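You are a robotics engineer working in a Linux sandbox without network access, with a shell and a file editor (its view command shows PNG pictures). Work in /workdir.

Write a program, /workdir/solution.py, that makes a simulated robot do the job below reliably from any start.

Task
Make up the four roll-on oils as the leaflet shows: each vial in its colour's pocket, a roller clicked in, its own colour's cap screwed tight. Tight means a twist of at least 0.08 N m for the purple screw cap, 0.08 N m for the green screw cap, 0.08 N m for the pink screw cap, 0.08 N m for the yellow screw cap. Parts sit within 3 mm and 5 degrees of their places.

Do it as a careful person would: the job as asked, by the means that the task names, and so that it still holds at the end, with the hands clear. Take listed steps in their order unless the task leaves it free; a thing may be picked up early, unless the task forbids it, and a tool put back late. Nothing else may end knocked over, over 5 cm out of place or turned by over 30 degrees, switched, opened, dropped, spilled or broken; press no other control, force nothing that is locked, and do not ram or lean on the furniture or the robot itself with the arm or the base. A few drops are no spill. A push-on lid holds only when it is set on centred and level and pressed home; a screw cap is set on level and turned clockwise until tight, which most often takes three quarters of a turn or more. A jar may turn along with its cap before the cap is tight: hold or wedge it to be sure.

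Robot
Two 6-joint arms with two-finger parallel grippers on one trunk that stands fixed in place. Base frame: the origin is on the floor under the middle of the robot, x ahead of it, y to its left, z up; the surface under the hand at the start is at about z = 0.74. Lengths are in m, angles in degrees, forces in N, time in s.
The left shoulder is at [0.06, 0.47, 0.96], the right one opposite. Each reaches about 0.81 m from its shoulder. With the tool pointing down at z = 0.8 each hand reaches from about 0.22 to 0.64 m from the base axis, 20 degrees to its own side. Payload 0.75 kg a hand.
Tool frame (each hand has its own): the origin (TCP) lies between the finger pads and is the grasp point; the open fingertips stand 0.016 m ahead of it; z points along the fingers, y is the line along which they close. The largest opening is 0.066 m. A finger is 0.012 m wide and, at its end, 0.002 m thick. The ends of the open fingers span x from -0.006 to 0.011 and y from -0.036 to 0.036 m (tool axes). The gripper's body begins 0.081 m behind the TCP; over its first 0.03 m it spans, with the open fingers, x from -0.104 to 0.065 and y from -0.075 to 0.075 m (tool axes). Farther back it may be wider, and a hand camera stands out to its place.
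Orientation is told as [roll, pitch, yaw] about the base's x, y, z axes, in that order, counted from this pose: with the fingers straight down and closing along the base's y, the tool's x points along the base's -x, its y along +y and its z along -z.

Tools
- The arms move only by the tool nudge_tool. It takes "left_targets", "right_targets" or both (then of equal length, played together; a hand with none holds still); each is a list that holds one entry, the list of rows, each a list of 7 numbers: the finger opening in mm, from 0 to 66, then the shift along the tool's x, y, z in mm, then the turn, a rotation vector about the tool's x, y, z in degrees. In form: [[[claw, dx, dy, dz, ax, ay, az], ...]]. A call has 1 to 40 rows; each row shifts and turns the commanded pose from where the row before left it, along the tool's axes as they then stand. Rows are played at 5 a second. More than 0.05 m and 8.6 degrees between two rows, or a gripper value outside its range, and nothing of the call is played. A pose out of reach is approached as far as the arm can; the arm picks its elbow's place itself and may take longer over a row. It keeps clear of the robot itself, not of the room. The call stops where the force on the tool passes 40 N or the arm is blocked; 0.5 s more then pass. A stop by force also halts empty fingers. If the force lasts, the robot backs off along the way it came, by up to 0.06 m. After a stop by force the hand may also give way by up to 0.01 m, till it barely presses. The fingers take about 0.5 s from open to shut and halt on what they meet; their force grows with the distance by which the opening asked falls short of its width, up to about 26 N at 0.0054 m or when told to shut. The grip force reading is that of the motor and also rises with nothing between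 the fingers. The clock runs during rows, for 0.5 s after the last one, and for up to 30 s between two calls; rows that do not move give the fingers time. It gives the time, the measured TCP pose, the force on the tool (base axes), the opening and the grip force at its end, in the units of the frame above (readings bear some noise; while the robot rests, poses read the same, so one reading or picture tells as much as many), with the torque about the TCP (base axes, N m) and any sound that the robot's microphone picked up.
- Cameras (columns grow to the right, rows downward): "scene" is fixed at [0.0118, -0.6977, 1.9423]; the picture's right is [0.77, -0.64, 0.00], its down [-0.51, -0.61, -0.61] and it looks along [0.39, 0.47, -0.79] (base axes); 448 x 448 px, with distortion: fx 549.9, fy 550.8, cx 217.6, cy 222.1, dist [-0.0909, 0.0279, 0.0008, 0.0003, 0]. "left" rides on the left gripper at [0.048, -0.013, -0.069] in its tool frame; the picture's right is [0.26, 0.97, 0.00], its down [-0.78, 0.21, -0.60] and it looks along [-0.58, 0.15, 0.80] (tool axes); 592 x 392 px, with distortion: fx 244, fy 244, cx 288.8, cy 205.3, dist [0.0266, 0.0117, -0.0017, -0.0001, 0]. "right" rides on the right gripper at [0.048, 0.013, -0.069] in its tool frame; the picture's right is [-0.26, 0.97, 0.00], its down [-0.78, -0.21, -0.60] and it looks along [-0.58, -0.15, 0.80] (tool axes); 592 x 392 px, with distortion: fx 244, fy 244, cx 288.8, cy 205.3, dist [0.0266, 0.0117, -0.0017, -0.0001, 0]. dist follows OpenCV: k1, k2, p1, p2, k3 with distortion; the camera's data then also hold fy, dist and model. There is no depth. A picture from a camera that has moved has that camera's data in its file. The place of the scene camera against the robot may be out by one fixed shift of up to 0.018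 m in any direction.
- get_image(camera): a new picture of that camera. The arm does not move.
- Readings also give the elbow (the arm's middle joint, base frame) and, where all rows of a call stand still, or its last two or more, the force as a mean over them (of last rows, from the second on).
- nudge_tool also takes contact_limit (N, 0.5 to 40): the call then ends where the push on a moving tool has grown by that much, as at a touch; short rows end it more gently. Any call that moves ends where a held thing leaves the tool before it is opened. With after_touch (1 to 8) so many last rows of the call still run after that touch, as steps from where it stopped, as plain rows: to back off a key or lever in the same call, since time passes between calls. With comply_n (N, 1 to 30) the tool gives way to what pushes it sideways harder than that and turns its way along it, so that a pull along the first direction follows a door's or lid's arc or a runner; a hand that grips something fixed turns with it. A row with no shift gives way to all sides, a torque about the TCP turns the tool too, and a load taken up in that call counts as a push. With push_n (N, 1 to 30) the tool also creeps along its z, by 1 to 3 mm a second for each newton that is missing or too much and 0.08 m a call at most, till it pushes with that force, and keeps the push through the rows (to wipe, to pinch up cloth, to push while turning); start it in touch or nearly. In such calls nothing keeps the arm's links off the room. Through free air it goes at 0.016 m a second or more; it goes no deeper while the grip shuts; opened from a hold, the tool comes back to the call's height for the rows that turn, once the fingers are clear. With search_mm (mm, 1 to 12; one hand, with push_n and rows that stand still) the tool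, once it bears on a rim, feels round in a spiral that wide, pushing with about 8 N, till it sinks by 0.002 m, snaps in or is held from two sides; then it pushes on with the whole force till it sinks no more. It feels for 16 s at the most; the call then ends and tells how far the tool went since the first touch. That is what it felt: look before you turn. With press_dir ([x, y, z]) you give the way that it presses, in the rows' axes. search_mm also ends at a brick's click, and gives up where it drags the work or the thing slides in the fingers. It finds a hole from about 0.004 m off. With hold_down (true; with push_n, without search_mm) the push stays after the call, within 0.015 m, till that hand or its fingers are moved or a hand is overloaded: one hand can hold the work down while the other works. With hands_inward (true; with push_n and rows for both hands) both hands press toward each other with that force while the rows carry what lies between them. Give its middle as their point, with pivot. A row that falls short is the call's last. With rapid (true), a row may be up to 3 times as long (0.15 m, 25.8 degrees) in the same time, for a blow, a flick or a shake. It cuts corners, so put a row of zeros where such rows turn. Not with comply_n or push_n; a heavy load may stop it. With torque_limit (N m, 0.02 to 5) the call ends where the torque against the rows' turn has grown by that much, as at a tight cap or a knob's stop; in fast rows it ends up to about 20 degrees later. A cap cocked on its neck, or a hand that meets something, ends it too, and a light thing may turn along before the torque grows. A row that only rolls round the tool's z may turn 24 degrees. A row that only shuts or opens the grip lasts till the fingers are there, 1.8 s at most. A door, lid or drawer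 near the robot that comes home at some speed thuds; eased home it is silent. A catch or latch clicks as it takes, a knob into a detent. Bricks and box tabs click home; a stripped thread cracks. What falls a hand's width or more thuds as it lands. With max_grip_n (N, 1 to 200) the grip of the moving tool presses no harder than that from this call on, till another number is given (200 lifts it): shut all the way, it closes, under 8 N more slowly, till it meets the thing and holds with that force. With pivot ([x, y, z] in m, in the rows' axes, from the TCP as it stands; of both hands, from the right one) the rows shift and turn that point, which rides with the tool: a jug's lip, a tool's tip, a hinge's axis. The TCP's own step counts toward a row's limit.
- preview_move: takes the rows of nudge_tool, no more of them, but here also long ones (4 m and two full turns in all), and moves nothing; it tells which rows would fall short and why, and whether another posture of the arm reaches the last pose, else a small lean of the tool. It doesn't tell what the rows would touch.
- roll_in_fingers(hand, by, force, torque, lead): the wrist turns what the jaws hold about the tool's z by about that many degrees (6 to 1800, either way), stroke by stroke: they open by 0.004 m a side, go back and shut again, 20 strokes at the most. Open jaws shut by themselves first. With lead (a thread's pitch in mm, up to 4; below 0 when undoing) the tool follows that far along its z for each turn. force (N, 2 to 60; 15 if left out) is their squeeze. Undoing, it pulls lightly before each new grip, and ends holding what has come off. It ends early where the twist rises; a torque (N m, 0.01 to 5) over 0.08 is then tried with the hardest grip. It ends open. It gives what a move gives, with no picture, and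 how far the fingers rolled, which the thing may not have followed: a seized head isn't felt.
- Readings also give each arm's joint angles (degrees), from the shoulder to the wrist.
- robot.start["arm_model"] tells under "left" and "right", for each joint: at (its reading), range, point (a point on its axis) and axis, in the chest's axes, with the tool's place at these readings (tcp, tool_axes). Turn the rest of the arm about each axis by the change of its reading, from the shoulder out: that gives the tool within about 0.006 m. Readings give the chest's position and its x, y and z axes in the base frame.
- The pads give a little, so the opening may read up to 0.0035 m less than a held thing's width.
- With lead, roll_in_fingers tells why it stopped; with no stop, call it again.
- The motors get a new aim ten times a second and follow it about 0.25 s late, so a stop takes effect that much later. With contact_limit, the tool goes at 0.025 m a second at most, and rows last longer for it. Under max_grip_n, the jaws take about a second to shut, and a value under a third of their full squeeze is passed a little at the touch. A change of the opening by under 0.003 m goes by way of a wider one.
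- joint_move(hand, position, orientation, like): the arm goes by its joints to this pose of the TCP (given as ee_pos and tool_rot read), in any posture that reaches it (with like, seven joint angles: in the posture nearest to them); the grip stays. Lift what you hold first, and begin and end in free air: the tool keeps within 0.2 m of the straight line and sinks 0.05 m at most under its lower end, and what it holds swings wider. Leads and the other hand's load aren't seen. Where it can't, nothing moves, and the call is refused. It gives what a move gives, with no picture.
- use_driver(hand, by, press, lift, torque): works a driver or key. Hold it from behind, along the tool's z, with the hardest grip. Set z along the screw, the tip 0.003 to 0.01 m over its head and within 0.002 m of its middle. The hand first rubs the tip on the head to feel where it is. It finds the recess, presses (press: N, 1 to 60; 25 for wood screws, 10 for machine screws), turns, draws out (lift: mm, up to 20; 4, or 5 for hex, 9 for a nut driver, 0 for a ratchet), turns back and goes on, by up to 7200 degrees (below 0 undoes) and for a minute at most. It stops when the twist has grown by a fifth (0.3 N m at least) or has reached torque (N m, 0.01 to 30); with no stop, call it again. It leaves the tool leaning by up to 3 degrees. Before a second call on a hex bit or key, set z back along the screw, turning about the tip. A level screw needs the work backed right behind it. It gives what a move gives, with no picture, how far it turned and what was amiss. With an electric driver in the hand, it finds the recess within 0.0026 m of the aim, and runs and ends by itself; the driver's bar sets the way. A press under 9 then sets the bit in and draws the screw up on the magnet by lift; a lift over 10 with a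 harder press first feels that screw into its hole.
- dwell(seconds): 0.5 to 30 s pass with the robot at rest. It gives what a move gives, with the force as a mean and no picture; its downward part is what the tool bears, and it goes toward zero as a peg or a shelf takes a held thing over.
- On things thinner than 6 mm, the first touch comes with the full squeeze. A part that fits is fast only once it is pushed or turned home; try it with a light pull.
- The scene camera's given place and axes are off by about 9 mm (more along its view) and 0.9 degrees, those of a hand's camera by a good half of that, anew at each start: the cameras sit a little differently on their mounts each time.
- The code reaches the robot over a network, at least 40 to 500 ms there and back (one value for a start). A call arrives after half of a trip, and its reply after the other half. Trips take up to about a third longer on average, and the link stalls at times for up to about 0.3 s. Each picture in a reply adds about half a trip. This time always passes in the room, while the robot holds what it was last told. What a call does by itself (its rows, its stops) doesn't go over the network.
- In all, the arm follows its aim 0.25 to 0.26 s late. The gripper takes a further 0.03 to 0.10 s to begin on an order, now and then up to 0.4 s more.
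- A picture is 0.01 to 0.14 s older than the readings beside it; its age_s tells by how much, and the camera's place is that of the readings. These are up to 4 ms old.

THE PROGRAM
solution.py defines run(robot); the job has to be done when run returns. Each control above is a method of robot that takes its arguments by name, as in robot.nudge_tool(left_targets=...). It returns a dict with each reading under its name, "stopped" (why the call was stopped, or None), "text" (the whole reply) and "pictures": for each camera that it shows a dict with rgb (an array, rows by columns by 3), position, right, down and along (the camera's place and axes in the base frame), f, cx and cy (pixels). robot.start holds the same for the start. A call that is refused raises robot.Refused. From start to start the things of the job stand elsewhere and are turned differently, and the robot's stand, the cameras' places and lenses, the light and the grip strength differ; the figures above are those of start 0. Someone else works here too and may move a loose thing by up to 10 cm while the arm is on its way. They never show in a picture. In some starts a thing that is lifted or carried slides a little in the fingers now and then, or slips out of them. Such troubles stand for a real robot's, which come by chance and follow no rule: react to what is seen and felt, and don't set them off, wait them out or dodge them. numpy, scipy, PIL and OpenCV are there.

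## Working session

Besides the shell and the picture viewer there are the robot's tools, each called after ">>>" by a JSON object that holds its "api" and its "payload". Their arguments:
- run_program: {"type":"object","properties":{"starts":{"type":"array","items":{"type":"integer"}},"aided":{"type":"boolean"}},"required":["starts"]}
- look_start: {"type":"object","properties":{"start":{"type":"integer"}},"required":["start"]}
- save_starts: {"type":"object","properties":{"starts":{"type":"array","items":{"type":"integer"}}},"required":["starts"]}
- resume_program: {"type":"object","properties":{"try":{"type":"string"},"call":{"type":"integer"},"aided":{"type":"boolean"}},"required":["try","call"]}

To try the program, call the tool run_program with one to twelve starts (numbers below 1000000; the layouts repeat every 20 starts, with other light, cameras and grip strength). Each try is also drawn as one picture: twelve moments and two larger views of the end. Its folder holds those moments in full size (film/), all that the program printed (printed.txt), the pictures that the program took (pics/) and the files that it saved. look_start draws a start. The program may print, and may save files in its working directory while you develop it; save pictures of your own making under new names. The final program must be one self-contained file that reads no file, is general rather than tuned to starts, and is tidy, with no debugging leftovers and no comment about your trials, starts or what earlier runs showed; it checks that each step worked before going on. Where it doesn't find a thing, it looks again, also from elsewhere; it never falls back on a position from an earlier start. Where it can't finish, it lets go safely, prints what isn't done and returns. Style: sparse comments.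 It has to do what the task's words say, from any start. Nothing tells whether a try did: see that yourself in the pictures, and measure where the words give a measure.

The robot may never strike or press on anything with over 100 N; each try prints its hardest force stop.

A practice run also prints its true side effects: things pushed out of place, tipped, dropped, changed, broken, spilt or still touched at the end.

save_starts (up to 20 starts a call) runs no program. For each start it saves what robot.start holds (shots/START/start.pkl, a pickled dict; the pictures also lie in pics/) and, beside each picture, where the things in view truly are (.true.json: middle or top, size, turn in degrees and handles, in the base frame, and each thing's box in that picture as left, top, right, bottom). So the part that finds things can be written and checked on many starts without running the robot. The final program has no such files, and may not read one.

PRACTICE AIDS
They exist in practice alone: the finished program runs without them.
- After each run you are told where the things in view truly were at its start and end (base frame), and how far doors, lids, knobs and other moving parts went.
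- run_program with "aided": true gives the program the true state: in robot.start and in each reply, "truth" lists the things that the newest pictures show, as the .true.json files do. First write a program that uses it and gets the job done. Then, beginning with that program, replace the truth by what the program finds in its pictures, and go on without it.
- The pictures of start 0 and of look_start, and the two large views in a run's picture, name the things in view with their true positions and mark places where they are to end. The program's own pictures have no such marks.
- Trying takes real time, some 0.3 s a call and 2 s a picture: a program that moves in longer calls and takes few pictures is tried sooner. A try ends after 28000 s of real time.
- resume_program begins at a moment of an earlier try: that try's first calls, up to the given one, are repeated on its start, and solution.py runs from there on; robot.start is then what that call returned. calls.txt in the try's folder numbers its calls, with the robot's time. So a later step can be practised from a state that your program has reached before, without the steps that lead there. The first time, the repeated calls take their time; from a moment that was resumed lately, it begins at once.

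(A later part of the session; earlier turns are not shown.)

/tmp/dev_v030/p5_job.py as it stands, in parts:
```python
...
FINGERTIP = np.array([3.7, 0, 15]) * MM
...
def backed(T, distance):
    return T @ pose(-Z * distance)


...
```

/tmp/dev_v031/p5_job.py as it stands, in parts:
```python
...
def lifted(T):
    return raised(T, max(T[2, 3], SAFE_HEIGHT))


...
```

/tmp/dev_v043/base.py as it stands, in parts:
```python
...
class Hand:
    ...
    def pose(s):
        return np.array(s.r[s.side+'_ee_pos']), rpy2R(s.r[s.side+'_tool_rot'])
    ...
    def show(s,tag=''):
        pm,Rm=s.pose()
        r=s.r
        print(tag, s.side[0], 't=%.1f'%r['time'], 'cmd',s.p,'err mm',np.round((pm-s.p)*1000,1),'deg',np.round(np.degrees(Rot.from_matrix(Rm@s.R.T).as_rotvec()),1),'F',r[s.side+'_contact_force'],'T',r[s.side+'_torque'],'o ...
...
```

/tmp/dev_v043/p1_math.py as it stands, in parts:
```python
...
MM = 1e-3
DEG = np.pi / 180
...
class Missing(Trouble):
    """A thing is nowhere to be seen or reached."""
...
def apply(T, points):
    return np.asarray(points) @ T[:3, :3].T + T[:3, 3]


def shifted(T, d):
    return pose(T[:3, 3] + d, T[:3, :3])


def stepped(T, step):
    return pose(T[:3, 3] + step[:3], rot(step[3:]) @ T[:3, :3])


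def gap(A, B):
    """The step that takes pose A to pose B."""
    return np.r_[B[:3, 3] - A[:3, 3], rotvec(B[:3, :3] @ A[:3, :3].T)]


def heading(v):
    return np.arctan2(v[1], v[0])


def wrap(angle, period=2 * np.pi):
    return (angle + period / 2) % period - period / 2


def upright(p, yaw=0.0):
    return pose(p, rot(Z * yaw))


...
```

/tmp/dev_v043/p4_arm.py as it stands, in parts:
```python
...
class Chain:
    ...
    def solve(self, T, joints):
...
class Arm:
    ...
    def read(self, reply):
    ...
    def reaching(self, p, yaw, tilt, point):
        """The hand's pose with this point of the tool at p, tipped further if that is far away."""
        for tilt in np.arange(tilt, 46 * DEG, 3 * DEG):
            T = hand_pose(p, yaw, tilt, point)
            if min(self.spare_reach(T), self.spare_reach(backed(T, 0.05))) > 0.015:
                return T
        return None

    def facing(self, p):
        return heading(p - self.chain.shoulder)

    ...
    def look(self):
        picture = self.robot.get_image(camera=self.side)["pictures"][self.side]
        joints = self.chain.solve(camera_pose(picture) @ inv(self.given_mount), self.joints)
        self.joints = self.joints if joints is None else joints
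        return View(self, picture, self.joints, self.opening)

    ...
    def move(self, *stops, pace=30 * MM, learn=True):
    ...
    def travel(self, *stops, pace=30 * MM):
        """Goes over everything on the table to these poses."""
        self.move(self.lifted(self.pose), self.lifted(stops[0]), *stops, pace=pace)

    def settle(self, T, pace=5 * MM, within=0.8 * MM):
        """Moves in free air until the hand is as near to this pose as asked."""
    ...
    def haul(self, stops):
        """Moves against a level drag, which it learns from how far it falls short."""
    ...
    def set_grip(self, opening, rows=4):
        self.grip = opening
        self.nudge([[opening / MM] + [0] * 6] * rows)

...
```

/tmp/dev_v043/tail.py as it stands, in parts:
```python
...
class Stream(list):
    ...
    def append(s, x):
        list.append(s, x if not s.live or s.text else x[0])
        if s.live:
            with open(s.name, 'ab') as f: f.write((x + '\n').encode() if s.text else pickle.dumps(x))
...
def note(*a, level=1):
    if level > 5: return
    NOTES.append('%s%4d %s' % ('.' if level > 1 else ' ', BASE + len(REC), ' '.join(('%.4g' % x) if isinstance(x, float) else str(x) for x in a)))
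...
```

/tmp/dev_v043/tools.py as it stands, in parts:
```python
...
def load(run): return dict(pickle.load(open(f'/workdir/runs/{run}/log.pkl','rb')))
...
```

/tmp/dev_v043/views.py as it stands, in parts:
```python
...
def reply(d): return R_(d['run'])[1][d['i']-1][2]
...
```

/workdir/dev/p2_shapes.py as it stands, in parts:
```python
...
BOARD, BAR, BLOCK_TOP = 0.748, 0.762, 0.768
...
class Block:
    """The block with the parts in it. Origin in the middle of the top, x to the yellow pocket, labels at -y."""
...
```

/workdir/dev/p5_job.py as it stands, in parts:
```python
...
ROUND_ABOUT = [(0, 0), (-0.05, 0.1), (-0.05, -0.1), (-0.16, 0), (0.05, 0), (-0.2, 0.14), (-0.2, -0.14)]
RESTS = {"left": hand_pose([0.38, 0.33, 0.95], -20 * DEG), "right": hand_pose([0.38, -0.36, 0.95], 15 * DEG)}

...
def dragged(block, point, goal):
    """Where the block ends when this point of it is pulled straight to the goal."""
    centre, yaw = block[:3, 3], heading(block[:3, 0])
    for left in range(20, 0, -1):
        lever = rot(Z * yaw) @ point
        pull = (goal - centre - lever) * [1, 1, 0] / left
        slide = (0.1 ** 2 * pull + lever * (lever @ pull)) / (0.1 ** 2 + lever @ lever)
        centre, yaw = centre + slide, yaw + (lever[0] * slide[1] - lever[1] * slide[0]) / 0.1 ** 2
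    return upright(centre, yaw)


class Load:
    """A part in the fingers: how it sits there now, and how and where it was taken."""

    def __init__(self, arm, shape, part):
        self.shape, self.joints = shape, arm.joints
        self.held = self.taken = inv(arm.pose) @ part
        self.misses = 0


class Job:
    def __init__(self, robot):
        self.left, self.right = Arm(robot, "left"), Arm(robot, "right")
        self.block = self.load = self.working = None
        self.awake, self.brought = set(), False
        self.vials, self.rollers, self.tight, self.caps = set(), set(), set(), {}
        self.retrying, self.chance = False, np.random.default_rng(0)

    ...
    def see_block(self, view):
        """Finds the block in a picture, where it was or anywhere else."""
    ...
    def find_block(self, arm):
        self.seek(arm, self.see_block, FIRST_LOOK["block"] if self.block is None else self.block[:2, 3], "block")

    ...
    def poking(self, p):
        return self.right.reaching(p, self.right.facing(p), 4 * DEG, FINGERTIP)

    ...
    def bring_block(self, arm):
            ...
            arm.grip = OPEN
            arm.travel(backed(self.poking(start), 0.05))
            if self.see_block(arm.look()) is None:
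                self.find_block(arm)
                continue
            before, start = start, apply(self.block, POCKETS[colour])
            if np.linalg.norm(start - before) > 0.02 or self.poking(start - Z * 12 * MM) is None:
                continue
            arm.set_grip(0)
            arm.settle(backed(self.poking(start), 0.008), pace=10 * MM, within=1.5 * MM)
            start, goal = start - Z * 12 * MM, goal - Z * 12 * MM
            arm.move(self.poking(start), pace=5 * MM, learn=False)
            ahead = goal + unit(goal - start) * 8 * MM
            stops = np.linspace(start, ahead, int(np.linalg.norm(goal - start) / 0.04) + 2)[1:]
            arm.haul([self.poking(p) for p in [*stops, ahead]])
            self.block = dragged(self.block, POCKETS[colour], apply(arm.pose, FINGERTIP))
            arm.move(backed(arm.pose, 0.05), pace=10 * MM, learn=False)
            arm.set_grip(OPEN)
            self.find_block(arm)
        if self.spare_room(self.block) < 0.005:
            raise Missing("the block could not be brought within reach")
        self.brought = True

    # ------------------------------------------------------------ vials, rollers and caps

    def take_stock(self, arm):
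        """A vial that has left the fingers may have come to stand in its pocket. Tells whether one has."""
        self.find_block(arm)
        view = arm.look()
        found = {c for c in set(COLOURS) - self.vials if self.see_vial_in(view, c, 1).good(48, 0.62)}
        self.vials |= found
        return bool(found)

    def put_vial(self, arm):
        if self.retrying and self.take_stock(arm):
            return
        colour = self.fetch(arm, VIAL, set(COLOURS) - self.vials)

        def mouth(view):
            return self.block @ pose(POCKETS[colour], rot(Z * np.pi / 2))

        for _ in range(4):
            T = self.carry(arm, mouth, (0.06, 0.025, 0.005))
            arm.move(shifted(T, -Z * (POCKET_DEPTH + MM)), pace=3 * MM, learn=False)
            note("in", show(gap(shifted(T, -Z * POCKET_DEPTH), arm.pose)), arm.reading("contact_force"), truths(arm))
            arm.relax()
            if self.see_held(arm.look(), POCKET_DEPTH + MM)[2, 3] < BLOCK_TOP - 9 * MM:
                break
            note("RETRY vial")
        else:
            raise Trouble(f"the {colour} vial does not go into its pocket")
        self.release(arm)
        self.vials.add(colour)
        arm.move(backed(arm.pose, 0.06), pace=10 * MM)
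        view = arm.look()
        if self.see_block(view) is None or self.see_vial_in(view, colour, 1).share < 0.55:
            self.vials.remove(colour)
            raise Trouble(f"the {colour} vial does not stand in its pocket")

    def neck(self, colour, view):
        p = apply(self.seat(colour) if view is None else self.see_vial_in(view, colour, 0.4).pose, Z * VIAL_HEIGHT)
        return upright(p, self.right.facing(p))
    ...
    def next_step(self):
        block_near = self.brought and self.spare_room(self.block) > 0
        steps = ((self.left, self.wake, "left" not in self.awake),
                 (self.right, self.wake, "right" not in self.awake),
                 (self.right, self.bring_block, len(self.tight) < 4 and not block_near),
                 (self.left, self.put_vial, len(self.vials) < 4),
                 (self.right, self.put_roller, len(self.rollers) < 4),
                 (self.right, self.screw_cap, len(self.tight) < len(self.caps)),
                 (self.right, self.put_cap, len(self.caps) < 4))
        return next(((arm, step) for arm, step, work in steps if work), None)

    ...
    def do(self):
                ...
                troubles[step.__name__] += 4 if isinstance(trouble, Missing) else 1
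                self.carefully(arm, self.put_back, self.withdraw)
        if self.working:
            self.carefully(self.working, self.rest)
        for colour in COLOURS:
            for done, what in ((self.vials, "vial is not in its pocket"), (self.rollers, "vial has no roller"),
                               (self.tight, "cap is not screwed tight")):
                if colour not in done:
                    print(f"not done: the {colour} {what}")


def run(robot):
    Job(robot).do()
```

```bash
cd /workdir && cat dev/tail.py; cat dev/env.py; cat dev/x40.py; grep -h "haul\|drag\|block at" runs/043_start10[0-3]*/notes.txt | cut -c1-200 | head -40; ls runs | tail -32
```

```text
# ---- debugging tail
import pickle, traceback, os, time as _time
np.set_printoptions(precision=2, suppress=True, linewidth=200)
class Stream(list):
    def __init__(s, name, text=False): s.name, s.text, s.live = name, text, False
    def append(s, x):
        list.append(s, x if not s.live or s.text else x[0])
        if s.live:
            with open(s.name, 'ab') as f: f.write((x + '\n').encode() if s.text else pickle.dumps(x))
REC, NOTES, MARKS = Stream('rec.pk'), Stream('notes.txt', True), Stream('marks.pk')
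def show(g): return np.r_[g[:3] / MM, g[3:] / DEG].round(2)
def show3(g): return np.r_[g[:1] / MM, g[1:] / DEG].round(2)
def note(*a, level=1):
    if level > 5: return
    NOTES.append('%s%4d %s' % ('.' if level > 1 else ' ', BASE + len(REC), ' '.join(('%.4g' % x) if isinstance(x, float) else str(x) for x in a)))
def mark(view, title, items, mask):
    o = np.clip(view.image[:, :, ::-1], 0, 255).astype(np.uint8).copy()
    if mask is not None: o[(mask > 0) & (cv2.erode(mask, np.ones((3, 3))) == 0)] = (255, 255, 0)
    o = cv2.resize(o, None, fx=2, fy=2, interpolation=cv2.INTER_CUBIC)
    for sh, T in items:
        for q in view.project(apply(T, sh.edges(apply(inv(T), view.camera[:3, 3]))[:, :3])):
            if abs(q).max() < 2000: cv2.circle(o, tuple(((q + .5) * 2 - .5).round().astype(int).tolist()), 1, (255, 0, 0), -1)
    MARKS.append(('m%04d_%d_%s.jpg' % (len(REC), len(MARKS), title.replace(' ', '_')), cv2.imencode('.jpg', o, [cv2.IMWRITE_JPEG_QUALITY, 80])[1].tobytes()))
def truths(arm, near=0.045):
    p = apply(arm.pose, Z * 0.02)
    return ' '.join('%s%s/%d/%d' % (t['name'][:8], [int(round(c * 1000)) for c in t['centre']], t['yaw'], t['tilt']) for t in arm.reply.get('truth', []) if np.linalg.norm((t['centre'] - p)[:2]) < near * 0.5 and 'board' not in t['name'] and 'block' not in t['name'])
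STATES = {}
DOWN4 = pose(R=DOWN)
BASE = 0
def checkpoint(job, name):
    import copy
    arm = lambda a: {k: (dict(v.__dict__) if k == 'chain' else {x: y for x, y in v.items() if x != 'pictures'} if k == 'reply' else v) for k, v in a.__dict__.items() if k != 'robot'}
    STATES[name] = copy.deepcopy((BASE + len(REC), {k: v for k, v in job.__dict__.items() if k not in ('robot', 'left', 'right', 'working')} | {'working': job.working and job.working.side}, arm(job.left), arm(job.right)))
    if REC.live: pickle.dump(STATES, open('states.pkl', 'wb'))
    return name, BASE + len(REC)
def restore(robot):
    global BASE
    import base64
    BASE, j, l, r = pickle.loads(base64.b64decode(STATE))
    job = Job.__new__(Job); job.__dict__.update(j); job.robot = robot
    for side, d in (('left', l), ('right', r)):
        a = Arm.__new__(Arm); a.__dict__.update(d); a.robot = robot
        a.chain = Chain.__new__(Chain); a.chain.__dict__.update(d['chain']); setattr(job, side, a)
    job.working = job.working and getattr(job, job.working)
    return job
class Recorder:
    def __init__(s, robot): s._r = robot; s.start = robot.start; s.Refused = robot.Refused
    def __getattr__(s, name):
        f = getattr(s._r, name)
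        def call(**kw):
            r = f(**kw); REC.append((name, kw, r)); return r
        return call
_run = run
def run(robot):
    t0 = _time.time()
    REC.live = NOTES.live = MARKS.live = True
    open('rec.pk', 'wb').write(pickle.dumps(robot.start))
    try:
        (globals().get('experiment') or _run)(Recorder(robot))
    except Exception:
        note(traceback.format_exc()); print(traceback.format_exc()[-200:])
    finally:
import sys,pickle,json,glob,os
sys.path.insert(0,'/workdir/dev')
from tools import bgr,zoom,mont,pic
for f in sorted(glob.glob('/workdir/dev/p[1-9]_*.py')): exec(compile(open(f).read(),f,'exec'))
exec(open('/workdir/dev/tail.py').read())
def stream(f):
    out=[]
    with open(f,'rb') as h:
        while True:
            try: out.append(pickle.load(h))
            except Exception: return out
def rec(run):
    if os.path.exists(f'/workdir/runs/{run}/rec.pkl'): return pickle.load(open(f'/workdir/runs/{run}/rec.pkl','rb'))
    a=stream(f'/workdir/runs/{run}/rec.pk'); return a[0],a[1:]
def truth(r,n): return [t for t in r.get('truth',[]) if n in t['name']]


def experiment(robot):
    job = restore(robot)
    arm = job.right
    arm.resync()
    for colour, way in (("purple", -1), ("pink", 1), ("pink", -1)):
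        T = job.round_cap(arm, shifted(job.seat(colour), Z * job.caps[colour]), 0)
        arm.grip = CAP.opening
        arm.travel(shifted(T, Z * 0.035))
        job.see_cap_on(arm.look(), colour)
        job.grip_cap(arm, colour, 0)
        out = []
        for k in range(16):
            t = arm.twist(way * 2 * DEG)
            ts = {x["name"]: x for x in arm.reply["truth"]}
            cap = ts.get(colour + " screw cap"); vial = ts.get({"purple": "lavender", "pink": "rose"}[colour] + " oil vial")
            out.append((round(float(t), 2), cap and cap["yaw"], vial and vial["yaw"]))
            if way > 0 and t > 0.2:
                break
        print(colour, way, out)
        job.release(arm)
        arm.move(shifted(arm.pose, Z * 0.03))
042_start125
042_start128
043_start140
043_start143
043_start145
043_start148
043_start149
043_start150
043_start155
043_start157
043_start164
043_start166
043_start172
043_start178
044_start121
044_start123
044_start125
044_start128
044_start130
044_start133
045_start2000
045_start2001
045_start2002
045_start2003
045_start2004
045_start2005
045_start2006
045_start2007
045_start2008
045_start2009
045_start2010
045_start2011grep: runs/043_start10[0-3]*/notes.txt: No such file or directory
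```

```bash
cd /workdir && cat dev/p3_view.py; cat start0/pics/000_scene.true.json 2>/dev/null | head -c 1500; ls shots | head -30
```

```text
# ---------------------------------------------------------------- pictures

class Lens:
    def __init__(self, picture):
        self.focal = np.array([picture["f"], picture.get("fy", picture["f"])])
        self.centre = np.array([picture["cx"], picture["cy"]])
        self.dist = np.array(picture.get("dist", np.zeros(5)), float)

    def project(self, points):
        x, y = np.moveaxis(np.clip(points[..., :2] / np.maximum(points[..., 2:], 1e-4), -9, 9), -1, 0)
        k1, k2, p1, p2, k3 = self.dist
        r2 = x * x + y * y
        gain = 1 + r2 * (k1 + r2 * (k2 + r2 * k3))
        return np.stack([x * gain + 2 * p1 * x * y + p2 * (r2 + 2 * x * x),
                         y * gain + 2 * p2 * x * y + p1 * (r2 + 2 * y * y)], -1) * self.focal + self.centre

    def slopes(self, points):
        at = self.project(points)
        return at, np.stack([self.project(points + d * 1e-5) - at for d in (X, Y, Z)], -1) / 1e-5


def sample(image, at):
    flat = at.reshape(-1, 2).astype(np.float32)
    padded = np.vstack([flat, np.zeros((-len(flat) % 256, 2), np.float32)]).reshape(-1, 256, 2)
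    values = cv2.remap(image, padded, None, cv2.INTER_LINEAR, borderMode=cv2.BORDER_REPLICATE)
    return values.reshape(-1, *image.shape[2:])[:len(flat)].reshape(*at.shape[:-1], *image.shape[2:])


def camera_pose(picture):
    u, _, v = np.linalg.svd(np.stack([picture["right"], picture["down"], picture["along"]], 1))
    return pose(picture["position"], u @ v)


def spread(shift, height, tilt, yaw):
    """Standard deviations of a pose (mm, degrees) as an information matrix."""
    return np.diag(np.r_[np.array([shift, shift, height]) * MM, np.array([tilt, tilt, yaw]) * DEG] ** -2.0)


LOOSE = spread(15, 15, 8, 15)
PLAY_IN_HAND = np.array([0.35 * MM, 0.3 * MM, 0.6 * MM, 0.7 * DEG, 1.1 * DEG, DEG])
HUES = {"purple": (283, 38), "green": (125, 45), "pink": (337, 30), "yellow": (50, 16)}
PAINTS, WOOD = np.array([[0.48, 0.3, 0.64], [0.22, 0.55, 0.21], [0.9, 0.56, 0.7], [0.93, 0.81, 0.08]]), 0.74


def tint(rgb, colour):
    """How much each pixel looks like this colour, from 0 to 1."""
    if colour == "white":
        return rgb.min(-1) / (rgb.max(-1) + 10)
    if colour == "dark":
        return 1 - rgb[..., 1] / 255
    hue, saturation, value = np.moveaxis(cv2.cvtColor(rgb / 255, cv2.COLOR_RGB2HSV), 2, 0)
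    middle, width = HUES[colour]
    bounds = {"pink": (0.08, 0.2, 0.55, 0.75), "yellow": (0.55, 0.8, 2, 3)}.get(colour, (0.12, 0.3, 2, 3))
    return (np.exp(-(wrap(hue - middle, 360) / width) ** 4) * np.interp(saturation, bounds, [0, 1, 1, 0])
            * np.interp(value, [0.1, 0.22], [0, 1])).astype(np.float32)


class Fit:
    def __init__(self, T, hits, seen, information):
        self.pose, self.hits, self.seen, self.information = T, hits, seen, information
        self.share = hits / max(seen, 1)
        self.score = hits * self.share

    def good(self, hits, share):
        return self.hits >= hits and self.share >= share


class View:
    """A hand camera's picture. All places are in the base frame as the calibrated arm sees it."""
    EDGE_NOISE = 0.7

    def __init__(self, arm, picture, joints, opening):
        self.arm, self.joints, self.opening = arm, joints, opening
        self.lens = Lens(picture)
        balanced = np.minimum(picture["rgb"].astype(np.float32) * arm.white, 255 * arm.white.min())
        self.image = cv2.GaussianBlur(balanced, (0, 0), 0.7)
        self.glare = 0.93 * 255 * arm.white.min()
        self.size = np.array(self.image.shape[1::-1])

    @property
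    def tool(self):
        return self.arm.true_pose(self.joints)

    @property
    def camera(self):
        return self.tool @ self.arm.mount

    def project(self, points):
        return self.lens.project(apply(inv(self.camera), points))

    def in_hand(self, shape, T):
        """The play of a held part along and about the tool's axes, as information on its pose."""
        R, lever = self.tool[:3, :3], T[:3, 3] - apply(self.tool, shape.grip_point)
        A = np.block([[R, -skew(lever) @ R], [np.zeros((3, 3)), R]]) * PLAY_IN_HAND
        return np.linalg.inv(A @ A.T)

    def mask(self, covers=()):
        """Where the fingers, or the solids of these (shape, pose) pairs, hide the scene."""
        mask = np.zeros(self.image.shape[:2], np.uint8)
        to_camera = inv(self.arm.mount)
        clouds = []
        for side in (-1, 1):
            near, far, root, back, brace = finger_corners(self.opening, side)
            knuckle = (np.array([[21, 8, -28], [21, 8, -50], [-20, 8, -60]]) * MM + Y * self.opening / 2) * [1, side, 1]
            clouds += [apply(to_camera, [near, far, far + (root - far) * 1.4, near + (back - near) * 1.6, brace]),
                       apply(to_camera, np.vstack([knuckle, knuckle + Y * side * 50 * MM]))]
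        clouds += [apply(inv(self.camera) @ T, s) for shape, T in covers for s in shape.solids]
        for cloud in clouds:
            cloud = cloud[cloud[:, 2] > 5 * MM]
            if len(cloud) > 2:
                cloud[:, :2] = np.clip(cloud[:, :2], -1.6 * cloud[:, 2:], 1.6 * cloud[:, 2:])
                cv2.fillConvexPoly(mask, cv2.convexHull(self.lens.project(cloud).round().astype(np.int32)), 1)
        return cv2.dilate(mask, np.ones((5, 5), np.uint8))

    def free(self, at, mask):
        inside = ((at > 2) & (at < self.size - 3)).all(-1)
        pixel = np.clip(at, 0, self.size - 1).round().astype(int)
        return inside & (mask[pixel[..., 1], pixel[..., 0]] == 0)

    def match(self, model, T, radius, mask):
        """Seeks each model edge across its picture. T takes the model to the camera."""
        points, R = apply(T, model[:, :3]), T[:3, :3]
        at, slopes = self.lens.slopes(points)
        along = unit(np.einsum("nij,nj->ni", slopes, model[:, 3:6] @ R.T))
        normal = along[:, ::-1] * [-1, 1]
        normal *= np.sign(np.einsum("ni,nij,nj->n", normal, slopes, model[:, 6:9] @ R.T) + 1e-12)[:, None]
        seen = self.free(at, mask) & (points[:, 2] > 15 * MM)
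        steps = np.arange(-radius - 1, radius + 1.01, 0.5)
        across = at[:, None] + steps[:, None] * normal[:, None]
        profile = sum(sample(self.image, across + k * along[:, None]) for k in (-1, 0, 1)) / 3
        seen &= profile[:, np.abs(steps) < 3].min((1, 2)) < self.glare
        change, steps = profile[:, 2:] - profile[:, :-2], steps[1:-1]
        size, expected = np.linalg.norm(change, axis=2), np.einsum("nsc,nc->ns", change, model[:, 9:])
        strength = size * np.clip(np.where(model[:, 9:].any(1)[:, None], 3 * expected / (size + 1e-6), 1), 0, 1)
        peak = (strength[:, 1:-1] >= strength[:, 2:]) & (strength[:, 1:-1] > strength[:, :-2])
        peak &= self.free(across[:, 2:-2], mask)
        best = (peak * np.sqrt(strength[:, 1:-1]) * np.exp(-0.5 * (steps[1:-1] / radius) ** 2)).argmax(1) + 1
        rows = np.arange(len(best))
        a, b, c = (strength[rows, best + k] for k in (-1, 0, 1))
        offset = steps[best] + 0.5 * np.clip(0.5 * (a - c) / np.minimum(a - 2 * b + c, -1e-6), -1, 1)
        found = seen & peak[rows, best - 1] & (b > 4)
        return offset, np.einsum("ni,nij->nj", normal, slopes), found, seen

    def fit(self, shape, guess, prior, mask, radii=(6, 4, 3, 2, 2), start=None, above=-1.0):
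        """Fits a shape's pose to the picture's edges. Its edges under the height above are hidden."""
        camera = self.camera
        T = guess if start is None else start
        for radius in radii:
            model = shape.edges(apply(inv(T), camera[:3, 3]))
            model = model[model[:, 2] > above - 1e-6]
            if len(model) < 6:
                return Fit(guess, 0, 0, np.zeros((6, 6)))
            offset, slope, found, seen = self.match(model, inv(camera) @ T, radius, mask)
            slope = slope[found] @ camera[:3, :3].T
            J = np.hstack([slope, np.cross(model[found, :3] @ T[:3, :3].T, slope)])
            step, back, offset = np.zeros(6), gap(T, guess), offset[found]
            for width in (2.0, 1.0, 1.0, 1.0):
                weight = 1 / (1 + ((offset - J @ step) / (width * max(0.5, radius / 4))) ** 2) / self.EDGE_NOISE ** 2
                information = J.T @ (J * weight[:, None])
                step = np.linalg.solve(information + prior, J.T @ (weight * offset) + prior @ back)
            T = stepped(T, step)
        return Fit(T, int((np.abs(offset - J @ step) < 0.8).sum()), int(seen.sum()), information)

    def search(self, shape, guess, scatter, prior, mask, tries=6, above=-1.0, enough=0.85):
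        """The best fit from several beginnings round the guess."""
        distance = np.linalg.norm(guess[:3, 3] - self.camera[:3, 3])
        widest = min(30, max(5, shape.size * self.lens.focal[0] / max(distance, 0.05)))
        radii = [*np.geomspace(widest, 2, int(np.log(widest / 2) / 0.38) + 2).round(), 2]
        steps = np.random.default_rng(0).normal(size=(tries, 6)) @ np.linalg.cholesky(np.linalg.inv(scatter)).T
        best = self.fit(shape, guess, prior, mask, (4, 3, 2, 2), above=above)
        margin = 1.15
        for step in [np.zeros(6), *steps]:
            if best.good(25, enough):
                break
            fit = self.fit(shape, guess, prior, mask, radii, stepped(guess, step), above)
            if fit.score > best.score * margin:
                best, margin = fit, 1
        return best

    def spots(self, colour, height, radius, mask, count=4):
        """Places at this height over the table where the picture has blobs of that colour and size."""
        cell = 2 * MM
        grid = np.stack([*np.meshgrid(np.arange(0.15, 0.72, cell), np.arange(-0.7, 0.6, cell))], -1)
        grid = np.dstack([grid, np.full(grid.shape[:2], height)])
        local = apply(inv(self.camera), grid)
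        at = self.lens.project(local)
        free = (self.free(at, mask) & (local[..., 2] > 0.03) & (local[..., 2] < 0.45)).astype(np.float32)
        plane = sample(tint(self.image, colour), at) * free
        inner, outer = (cv2.GaussianBlur(plane, (0, 0), k * radius / cell)
                        / (cv2.GaussianBlur(free, (0, 0), k * radius / cell) + 0.05) for k in (0.7, 1.8))
        score = (inner - outer) * free
        peaks = np.argwhere((score == cv2.dilate(score, np.ones((9, 9), np.uint8))) & (score > 0.04))
        return [grid[i, j] for i, j in sorted(peaks, key=lambda ij: -score[tuple(ij)])[:count]]

    def median(self, points, mask):
        at = self.project(points)
        at = at[self.free(at, mask)]
        return np.median(sample(self.image, at), 0) if len(at) > 3 else None

    def colour_misfits(self, shape, T, mask):
        """How unlike each of the four colours a part looks."""
        paint, backdrop = (apply(T, points) for points in shape.swatches(apply(inv(T), self.camera[:3, 3])))
        rgb, light = self.median(paint, mask), self.median(backdrop, mask | self.mask([(shape, T)] * (shape is CAP)))
        if rgb is None or light is None:
            return np.zeros(len(COLOURS))
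        miss = np.sqrt(rgb / (1 + (light if shape is VIAL else light[0] / WOOD))) - np.sqrt(PAINTS)
        return np.linalg.norm(miss - 0.5 * miss.mean(1, keepdims=True), axis=1)

    def sightings(self, shape, height, mask, share, known=None):
        """Fits of the upright parts of this shape, beginning where one was seen before."""
        def beginnings():
            if known is not None:
                yield known[:3, 3], [heading(known[:3, 0])]
            for colour, level, depth in shape.blobs:
                for p in self.spots(colour, height + level * MM, shape.radius, mask, 8 if shape is ROLLER else 4):
                    away = unit((p - self.camera[:3, 3]) * [1, 1, 0])
                    yield p + away * depth * MM, np.arange(0, shape.symmetry, 31 * DEG)

        found, free = [], 1 + 0.2 * shape.symmetry / DEG
        for p, yaws in beginnings():
            p = np.r_[p[:2], height]
            scatter, prior = self.arm.prior(self, p, 3, 1, 0.5, free / 4), self.arm.prior(self, p, 12, 3, 0.5, free)
            for guess in (upright(p, yaw) for yaw in yaws):
                if all(apart(guess, T) > 1.3 * shape.radius for T in found):
                    fit = self.search(shape, guess, scatter, prior, mask, 3, above=0)
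                    note("   part", shape.name, p * 1000, fit.hits, fit.seen, show(gap(guess, fit.pose)))
                    if fit.good(36, share) and all(apart(fit.pose, T) > 1.3 * shape.radius for T in found):
                        found.append(fit.pose)
                        yield fit


def calibrate_mount(views, nominal):
    """The camera's true pose on the hand, from where it sees the fingers at several openings."""
    prior = spread(6, 6, 0.7, 0.7)
    best = (0, nominal)
    for dx in (0, -5, 5, -10, 10):
        for dy in (0, -4, 4, -8, 8):
            mount, slack = shifted(nominal, np.array([dx, dy, 0]) * MM), np.zeros(len(views))
            for radius in (12, 8, 5, 3, 2, 2):
                rows, offsets, count = [], [], 0
                for k, view in enumerate(views):
                    model = finger_edges(view.opening + slack[k])
                    clear = np.zeros(view.image.shape[:2], np.uint8)
                    offset, slope, found, seen = view.match(model, inv(mount), radius, clear)
                    slope = slope @ mount[:3, :3].T
                    widen = np.outer(slope[:, 1] * np.sign(model[:, 1]) / 2, np.eye(len(views))[k])
                    rows.append(np.hstack([-slope, -np.cross(model[:, :3] - mount[:3, 3], slope), widen])[found])
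                    offsets.append(offset[found])
                    count += seen.sum()
                J, offset = np.vstack(rows), np.concatenate(offsets)
                held = np.diag(np.r_[np.diag(prior), np.full(len(views), (0.12 * MM) ** -2)])
                step = np.zeros(J.shape[1])
                for _ in range(4):
                    weight = 1 / (1 + ((offset - J @ step) / max(0.4, radius / 4)) ** 2) / 0.4 ** 2
                    step = np.linalg.solve(J.T @ (J * weight[:, None]) + held,
                                           J.T @ (weight * offset) + held @ np.r_[gap(mount, nominal), -slack])
                mount, slack = stepped(mount, step[:6]), slack + step[6:]
            share = (np.abs(offset - J @ step) < 0.7).sum() / count
            if share > best[0]:
                best = (share, mount)
            if share > 0.9:
                return best
    return best


0
1
10
1000
1001
1002
1003
1004
1005
1006
1007
1008
1009
1010
1011
1012
1013
1014
1015
1016
1017
1018
1019
1020
1021
1022
1023
1024
1025
1026
```

View /workdir/start0/pics/000_scene.png

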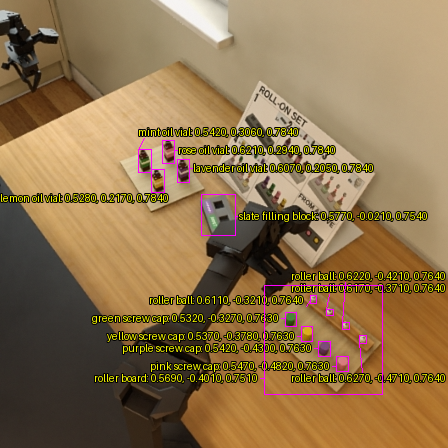

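```bash
cd /workdir && grep -h "haul\|drag\|block at" runs/043_start14[035]/notes.txt | cut -c1-200 | head -40; cat dev/x42.py | head -30; python3 - <<'E'
import json,glob
for s in range(1000,1020):
    d={}
    for f in glob.glob(f'/workdir/shots/{s}/pics/*.true.json'):
        for t in (lambda j: j if isinstance(j,list) else j.get('things',j))(json.load(open(f))): d[t['name']]=t
    if s==1000: print({k:(v.get('size'),v.get('centre')) for k,v in d.items() if 'board' in k or 'block' in k or 'leaf' in k}, list(d))
    print(s,[(k[:6],d[k]['centre'][:2],d[k]['yaw']) for k in ('slate filling block','oil bottle board','roller board') if k in d])
E
```

```text
   17 block at [ 0.59 -0.03] -111.9 spare -0.1763
   17 drag 0.03863 pink [ 0.31 -0.1   0.77]
   24 haul [ 2.36  2.94  8.64  0.82 -0.97  0.24] [-11.08  -3.97  -0.  ] [11.8  3.5  0.4]
   25 haul [ 4.71  3.28  8.75  0.85 -1.07 -0.02] [-16.03  -8.15  -0.  ] [9.3 0.6 7.3]
   26 haul [-0.94  1.6   9.19  0.48 -0.18  0.19] [-15.77  -8.68  -0.  ] [10.3  3.2  4.1]
   27 haul [ 2.57  0.41  9.24  0.63 -0.88 -0.16] [-15.7  -8.8  -0. ] [14.5  6.   6.9]
   28 haul [ 3.7  -1.12  8.76  0.56 -0.38 -0.32] [-15.97  -8.31  -0.  ] [14.2  4.6  6.1]
   29 haul [ 3.63 -1.21  8.48  0.38 -0.44 -0.59] [-16.28  -7.68  -0.  ] [14.1  3.4  7.6]
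   30 haul [ 1.7   0.05  8.16  0.7  -0.19 -0.36] [-16.31  -7.62  -0.  ] [13.7  3.3  7.6]
   31 haul [ 2.37  0.6   8.15  0.93 -0.54 -0.51] [-16.27  -7.71  -0.  ] [13.8  3.3  7.1]
   32 haul [ 2.49  0.61  8.23  0.57 -0.54 -0.32] [-16.23  -7.79  -0.  ] [ 8.2 -5.2 17.8]
   37 block at [ 0.33 -0.08] -139.7 spare 0.03076
   37 drag 0.03154 green [ 0.35 -0.06  0.77]
   17 block at [ 0.59 -0.02] -86.53 spare -0.1672
   17 drag 0.04074 yellow [ 0.26 -0.11  0.77]
   23 haul [-0.75  4.49  6.23  0.51 -0.48  0.19] [-9.26 -2.42 -0.  ] [8.6 3.1 0.2]
   24 haul [ 3.75  4.63  7.66  0.96 -1.14  0.16] [-14.16  -6.69  -0.  ] [10.2  2.9  8.4]
   25 haul [ 2.12  1.99  9.02  0.79 -0.62 -0.23] [-15.92  -8.4   -0.  ] [13.8  6.8  5.2]
   26 haul [ 2.41  1.49  9.81  0.4  -0.71  0.06] [-15.7   -8.81  -0.  ] [14.5  6.   6.2]
   27 haul [ 1.98  0.94  9.31  0.72 -0.39 -0.29] [-15.58  -9.01  -0.  ] [14.9  5.6  7.4]
   28 haul [ 4.08 -1.09  8.05  0.57 -0.7  -0.69] [-15.98  -8.29  -0.  ] [14.3  4.3  7.7]
   29 haul [ 2.01  1.02  7.7   0.62 -0.15 -0.61] [-15.84  -8.54  -0.  ] [14.4  4.6  9.4]
   30 haul [ 0.38  1.71  7.67  0.62 -0.29 -0.56] [-15.43  -9.27  -0.  ] [13.5  5.4  8.2]
   31 haul [ 2.85  0.59  8.03  0.57 -0.4  -0.45] [-15.58  -9.02  -0.  ] [14.5  5.1  9.8]
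   32 haul [ 2.99  0.69  8.15  0.7  -0.37 -0.25] [-15.69  -8.81  -0.  ] [ 9.9 -5.5 18.5]
   37 block at [ 0.33 -0.07] -153.6 spare 0.03406
   37 drag 0.0427 green [ 0.36 -0.08  0.77]
   17 block at [ 0.55 -0.05] -67.87 spare -0.1743
   17 drag 0.03536 yellow [ 0.27 -0.13  0.77]
   24 haul [ 1.04 -1.1   4.23  0.45 -0.1  -0.1 ] [-8.4   0.03 -0.  ] [ 9.7 -1.1  1.2]
   25 haul [ 4.02 -1.47  5.83  0.29 -0.59 -0.31] [-10.88  -0.62  -0.  ] [11.4  0.5  4.1]
   26 haul [-0.45  4.09  6.35  0.82 -0.29 -0.03] [-11.88  -2.9   -0.  ] [11.5  1.5  3.3]
   27 haul [ 0.2   4.82  8.12  0.79 -0.56 -0.08] [-13.33  -5.96  -0.  ] [12.6  5.4  5.1]
   28 haul [ 3.04  1.73  8.79  0.73 -0.89  0.28] [-15.59  -7.77  -0.  ] [12.7  3.6  7. ]
   29 haul [ 0.8   1.73  8.02  0.94 -0.51 -0.44] [-15.74  -8.73  -0.  ] [14.   4.8  7. ]
   30 haul [ 2.83 -0.5   7.69  0.44 -0.48 -0.21] [-16.08  -8.09  -0.  ] [14.1  3.3  9.4]
   31 haul [-1.33  0.69  7.32  0.45 -0.14 -0.76] [-15.3   -8.49  -0.  ] [12.3  3.5  9.9]
   32 haul [-1.13  0.68  7.22  0.36 -0.08 -0.06] [-14.65  -8.89  -0.  ] [ 4.3 -6.2 19.5]
   37 block at [ 0.34 -0.08] -146.3 spare 0.0338
   37 drag 0.03917 pink [ 0.31 -0.1   0.77]


def experiment(robot):
    global checkpoint
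    checkpoint = lambda job, name: name
    job = Job(robot)
    fetch, nudge = job.fetch, Arm.nudge
    count, armed = collections.Counter(), []
    rng = np.random.default_rng(int(abs(robot.start["left_ee_pos"][0]) * 1e4))

    def fetch2(arm, shape, colours):
        colour = fetch(arm, shape, colours)
        count[shape.name] += 1
        if shape is not ROLLER and count[shape.name] == 2:
            armed.append(rng.uniform(0.3, 0.6))
        return colour

    def nudge2(arm, rows):
        if armed:
            k = int(armed.pop() * len(rows))
            rows = [[arm.opening / MM + 6 if k <= i < k + 4 else r[0], *r[1:]] for i, r in enumerate(rows)]
            try:
                nudge(arm, rows)
            finally:
                note("INJECT", k, len(rows), [(t["name"], t["centre"], t["tilt"]) for t in arm.reply["truth"] if job.load.shape.name in t["name"]])
        else:
            nudge(arm, rows)

    job.fetch, Arm.nudge = fetch2, nudge2
    job.do()
{'slate filling block': ([0.224, 0.072, 0.028], [0.577, -0.021, 0.754])} ['slate filling block', 'lavender oil vial', 'mint oil vial', 'rose oil vial', 'lemon oil vial', 'roller ball', 'purple screw cap', 'green screw cap', 'pink screw cap', 'yellow screw cap']
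1000 [('slate ', [0.577, -0.021], -112.0)]
1001 [('slate ', [0.589, -0.055], -64.0), ('oil bo', [0.577, 0.257], -89.0), ('roller', [0.553, -0.387], -101.0)]
1002 [('slate ', [0.548, -0.01], -68.0), ('oil bo', [0.562, 0.259], -85.0), ('roller', [0.566, -0.38], -101.0)]
1003 [('slate ', [0.585, -0.022], -86.0), ('oil bo', [0.576, 0.245], -92.0), ('roller', [0.558, -0.389], -90.0)]
1004 [('slate ', [0.615, -0.093], -89.0), ('oil bo', [0.558, 0.253], -82.0), ('roller', [0.555, -0.397], -76.0)]
1005 [('slate ', [0.544, -0.045], -67.0), ('oil bo', [0.555, 0.261], -92.0), ('roller', [0.565, -0.39], -90.0)]
1006 [('slate ', [0.601, -0.034], -95.0), ('oil bo', [0.567, 0.238], -90.0), ('roller', [0.573, -0.39], -98.0)]
1007 [('slate ', [0.598, -0.066], -88.0), ('oil bo', [0.574, 0.252], -81.0), ('roller', [0.55, -0.39], -104.0)]
1008 [('slate ', [0.572, -0.056], -82.0), ('roller', [0.551, -0.397], -83.0)]
1009 [('slate ', [0.553, -0.09], -80.0), ('oil bo', [0.565, 0.25], -90.0), ('roller', [0.55, -0.399], -94.0)]
1010 [('slate ', [0.543, -0.093], -100.0), ('oil bo', [0.555, 0.248], -93.0), ('roller', [0.546, -0.377], -94.0)]
1011 [('slate ', [0.596, -0.03], -78.0), ('roller', [0.553, -0.389], -82.0)]
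1012 [('slate ', [0.559, -0.044], -107.0), ('roller', [0.572, -0.39], -91.0)]
1013 [('slate ', [0.562, -0.074], -84.0), ('oil bo', [0.564, 0.245], -99.0), ('roller', [0.547, -0.391], -97.0)]
1014 [('slate ', [0.598, -0.068], -113.0), ('oil bo', [0.57, 0.252], -91.0), ('roller', [0.57, -0.398], -87.0)]
1015 [('slate ', [0.557, -0.039], -93.0), ('oil bo', [0.566, 0.253], -90.0), ('roller', [0.559, -0.382], -94.0)]
1016 [('slate ', [0.59, -0.123], -87.0), ('oil bo', [0.572, 0.24], -94.0), ('roller', [0.568, -0.386], -90.0)]
1017 [('slate ', [0.547, -0.06], -87.0), ('oil bo', [0.561, 0.244], -87.0), ('roller', [0.578, -0.389], -90.0)]
1018 [('slate ', [0.575, -0.081], -90.0), ('oil bo', [0.562, 0.239], -87.0), ('roller', [0.555, -0.391], -87.0)]
1019 [('slate ', [0.614, -0.112], -106.0), ('roller', [0.549, -0.386], -95.0)]
```

```bash
cd /workdir && cp dev/p5_job.py dev/p5_before_return.txt && python3 - <<'E'
p='/workdir/dev/p5_job.py'; s=open(p).read()
s=s.replace('''    return upright(centre, yaw)


class Load:''','''    return upright(centre, yaw)


def shoved(block, spot, distance):
    """Where the block ends when this spot is pushed square on: it slides from an end, or swings round its far end."""
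    point, way, bend = spot
    angle = bend * distance / (1 + abs(bend * point[0]))
    if not angle:
        return block @ pose(way * distance)
    centre = np.cross(Z, way) / bend
    return block @ upright(centre, angle) @ pose(-centre)


def astray(block, home):
    return np.linalg.norm(apply(block, Block.corners) - apply(home, Block.corners), axis=1).max()


class Load:''')
s=s.replace('''RESTS = {''','''# Where the block may be pushed: a point of its side, the way, and its turn for each metre that its middle goes.
SPOTS = ([(np.array([-112 * side, 0, -14]) * MM, X * side, 0) for side in (1, -1)]
         + [(np.array([80 * end, -36 * side, -14]) * MM, Y * side, 8 * end * side)
            for side in (1, -1) for end in (1, -1)])
RESTS = {''')
s=s.replace("self.block = self.load = self.working = None","self.block = self.home = self.load = self.working = None")
s=s.replace('''            arm.set_grip(0)
            arm.settle(backed(self.poking(start), 0.008)''','''            if self.home is None:
                self.home = shifted(self.block, -X * 8 * MM)
            arm.set_grip(0)
            arm.settle(backed(self.poking(start), 0.008)''')
s=s.replace('''        self.brought = True

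''','''        self.brought = True

    def shoving(self, block, spot, back=0.0):
        """The hand's pose behind this spot of a block that stands there, leaning away from the vials."""
        point, way, _ = spot
        p, yaw = apply(block, point - way * back), heading(block[:3, :3] @ way)
        aside = wrap(self.right.facing(p) - yaw)
        if abs(aside) > 115 * DEG or p[0] < 0.18:
            return None
        return self.right.reaching(p, yaw + np.clip(aside, -25 * DEG, 25 * DEG), 25 * DEG, FINGERTIP)

    def plan_shove(self):
        """The first of up to three pushes that take the block home over the part of the table it came by."""
        outline = np.vstack([apply(T, Block.corners) for T in (self.block, self.home)])
        low, high = outline.min(0) - [0.005, 0.03, 1], outline.max(0) + [0.012, 0.03, 1]
        best = plans = [(astray(self.block, self.home), self.block, None)]
        for count in (1, 2, 3):
            longer = []
            for (_, block, first), spot in itertools.product(plans, SPOTS):
                if self.shoving(block, spot, 0.02) is None:
                    continue
                for distance in np.arange(0.015, 0.2, 0.015):
                    end = shoved(block, spot, distance)
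                    corners = apply(end, Block.corners)
                    if (corners < low).any() or (corners > high).any() or self.shoving(end, spot) is None:
                        break
                    longer.append((astray(end, self.home) + count * 3 * MM, end, first or (spot, distance)))
            plans = sorted(longer, key=lambda plan: plan[0])[:60]
            best = best + plans[:1]
        return min(best, key=lambda plan: plan[0])[2]

    def return_block(self, arm):
        """Pushes the block back to where it was taken from."""
        for _ in range(10):
            self.find_block(arm)
            note("astray", astray(self.block, self.home), show(gap(self.home, self.block)), [(t["centre"], t["yaw"]) for t in arm.reply.get("truth", []) if "block" in t["name"]])
            plan = self.plan_shove() if astray(self.block, self.home) > 0.018 else None
            if plan is None:
                break
            (spot, distance), before = plan, self.block
            note("shove", spot, distance)
            arm.travel(arm.lifted(self.shoving(self.block, spot, 0.02)))
            if self.see_block(arm.look()) is None or astray(self.block, before) > 0.03:
                continue
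            steps = np.linspace(0, distance, int(distance / 0.025) + 2)
            stops = [self.shoving(self.block, spot, 0.02)]
            stops += [self.shoving(shoved(self.block, spot, step), spot) for step in steps]
            stops = list(itertools.takewhile(lambda T: T is not None, stops))
            if len(stops) < 3:
                continue
            arm.set_grip(0)
            arm.move(stops[0], pace=12 * MM)
            arm.haul(stops[1:])
            self.block = shoved(self.block, spot, steps[len(stops) - 2])
            note("expect", show(gap(self.home, self.block)))
            arm.move(backed(arm.pose, 0.05), pace=10 * MM, learn=False)
        if astray(self.block, self.home) > 0.04:
            raise Missing("the block could not be pushed back")
        self.home = None

''')
s=s.replace('''                 (self.right, self.put_cap, len(self.caps) < 4))''','''                 (self.right, self.put_cap, len(self.caps) < 4),
                 (self.right, self.return_block, self.home is not None))''')
s=s.replace('''                    print(f"not done: the {colour} {what}")
''','''                    print(f"not done: the {colour} {what}")
        if self.home is not None:
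            print("not done: the block is not back where it stood")
''')
open(p,'w').write(s)
E
cat > dev/m1.py <<'E'
from env import *
import time
S=pickle.load(open('/workdir/shots/1000/start.pkl','rb'))
print({k:(v['range'] if k=='right' else 0) for k,v in S['arm_model'].items()})
class R: start=S
job=Job(R); rng=np.random.default_rng(0)
homes=[(.577,-.021,-112),(.589,-.055,-64),(.548,-.01,-68),(.585,-.022,-86),(.615,-.093,-89),(.544,-.045,-67),(.601,-.034,-95),(.598,-.066,-88),(.572,-.056,-82),(.553,-.09,-80),(.543,-.093,-100),(.596,-.03,-78),(.559,-.044,-107),(.598,-.068,-113),(.59,-.123,-87),(.614,-.112,-106)]
nows=[(.317,-.073,-142),(.328,-.071,-151),(.332,-.076,-143),(.323,-.073,-155),(.319,-.072,-150),(.332,-.077,-144),(.328,-.083,-154),(.339,-.084,-155),(.334,-.07,-156),(.328,-.077,-157),(.332,-.066,-160),(.333,-.081,-153)]*2
U=lambda h: upright([h[0],h[1],BLOCK_TOP],h[2]*DEG)
for h,n in zip(homes,nows):
    job.home,job.block=U(h),U(n); out=[]; t=time.time(); J=[]
    for k in range(10):
        plan=job.plan_shove() if astray(job.block,job.home)>.018 else None
        if plan is None: break
        spot,d=plan; out.append('%s:%d'%([i for i,s in enumerate(SPOTS) if s is spot][0],d*1000))
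        for T in (job.shoving(job.block,spot,.02),job.shoving(shoved(job.block,spot,d),spot)):
            j=job.right.chain.solve(T,job.right.joints); J.append(np.degrees(j) if j is not None else np.full(6,np.nan))
        job.block=stepped(shoved(job.block,spot,d),np.r_[rng.normal(size=2)*(.002+.05*d),0,0,0,rng.normal()*(1+30*d)*DEG])
    print(h,out,'%.0f'%(1000*astray(job.block,job.home)),'%.1fs'%(time.time()-t),np.min(J,0).round(),np.max(J,0).round())
E
cd dev && python3 m1.py
```

```text
{'left': 0, 'right': [[-175.0, 175.0], [-104.0, 70.0], [0.0, 0.0], [2.0, 178.0], [-175.0, 175.0], [-105.0, 126.0], [-175.0, 175.0]]}
(0.577, -0.021, -112) ['1:120', '2:164', '2:30', '3:45', '3:15', '1:30'] 43 1.2s [ 29.  18.  45. -42.  -3. -42.] [ 70.  67. 140.  22.  64. 108.]
(0.589, -0.055, -64) ['1:90', '1:15', '1:60', '1:60', '1:30'] 264 0.4s [ 50.  20.  69. -84.   6.  -0.] [ 69.  51. 135.  -0.  35.  98.]
(0.548, -0.01, -68) ['1:135', '2:150', '2:75', '1:45'] 18 0.7s [ 19.  18.  45. -27.  -2. -82.] [ 68.  65. 139.  39.  68. 105.]
(0.585, -0.022, -86) ['1:195', '1:30'] 201 0.2s [ 50.  20.  82. -77.   9.  -0.] [ 72.  45. 134.  -0.  28.  97.]
(0.615, -0.093, -89) ['1:30', '1:45', '1:45', '1:45', '2:164', '2:75', '3:15', '3:15'] 68 0.6s [ 35.  19.  45. -90.   5.  -0.] [ 70.  66. 137.  -0.  72. 106.]
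(0.544, -0.045, -67) ['1:90', '2:105', '2:164'] 15 0.7s [ 35.  18.  78. -40.  -2. -22.] [ 71.  47. 139.  23.  60. 113.]
(0.601, -0.034, -95) ['1:135', '1:75', '1:30'] 198 0.4s [ 49.  19.  82. -86.   8.  -0.] [ 70.  45. 137.  -0.  28. 104.]
(0.598, -0.066, -88) ['4:15', '1:195', '1:15'] 241 0.4s [  43.   21.   85.  -72.   11. -102.] [ 72.  43. 133.  60.  28.  94.]
(0.572, -0.056, -82) ['1:195'] 213 0.2s [ 52.  21.  89. -71.  10.   5.] [ 71.  41. 133.  -3.  24.  91.]
(0.553, -0.09, -80) ['4:15', '4:15', '1:195'] 250 0.4s [  46.   22.   93.  -58.   12. -100.] [ 80.  40. 131.  65.  24.  94.]
(0.543, -0.093, -100) ['4:15', '4:15', '4:15', '1:164', '1:15'] 246 0.5s [ 49.  23.  88. -48.  11. -94.] [ 79.  42. 128.  61.  30.  85.]
(0.596, -0.03, -78) ['1:150', '1:105'] 220 0.3s [ 49.  19.  79. -87.   7.  -0.] [ 69.  47. 136.  -0.  30. 102.]
(0.559, -0.044, -107) ['1:105', '2:180', '3:60', '2:30', '2:30', '3:15'] 42 0.8s [ 40.  18.  45. -44.  -3. -14.] [ 71.  67. 140.  15.  62. 108.]
(0.598, -0.068, -113) ['1:45', '1:105', '1:75', '1:45'] 200 0.5s [ 51.  20.  70. -84.   6.  10.] [ 69.  51. 135.  -5.  35.  98.]
(0.59, -0.123, -87) ['1:30', '1:30', '1:45', '2:150', '2:45', '3:30', '2:60'] 40 0.8s [  33.   18.   46.  -39.   -2. -147.] [ 69.  65. 139. 149.  67. 110.]
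(0.614, -0.112, -106) ['1:45', '1:15', '1:15', '1:15', '1:75', '1:75'] 244 0.4s [ 51.  20.  79. -77.   9.   8.] [ 72.  46. 134.  -4.  30.  97.]
```

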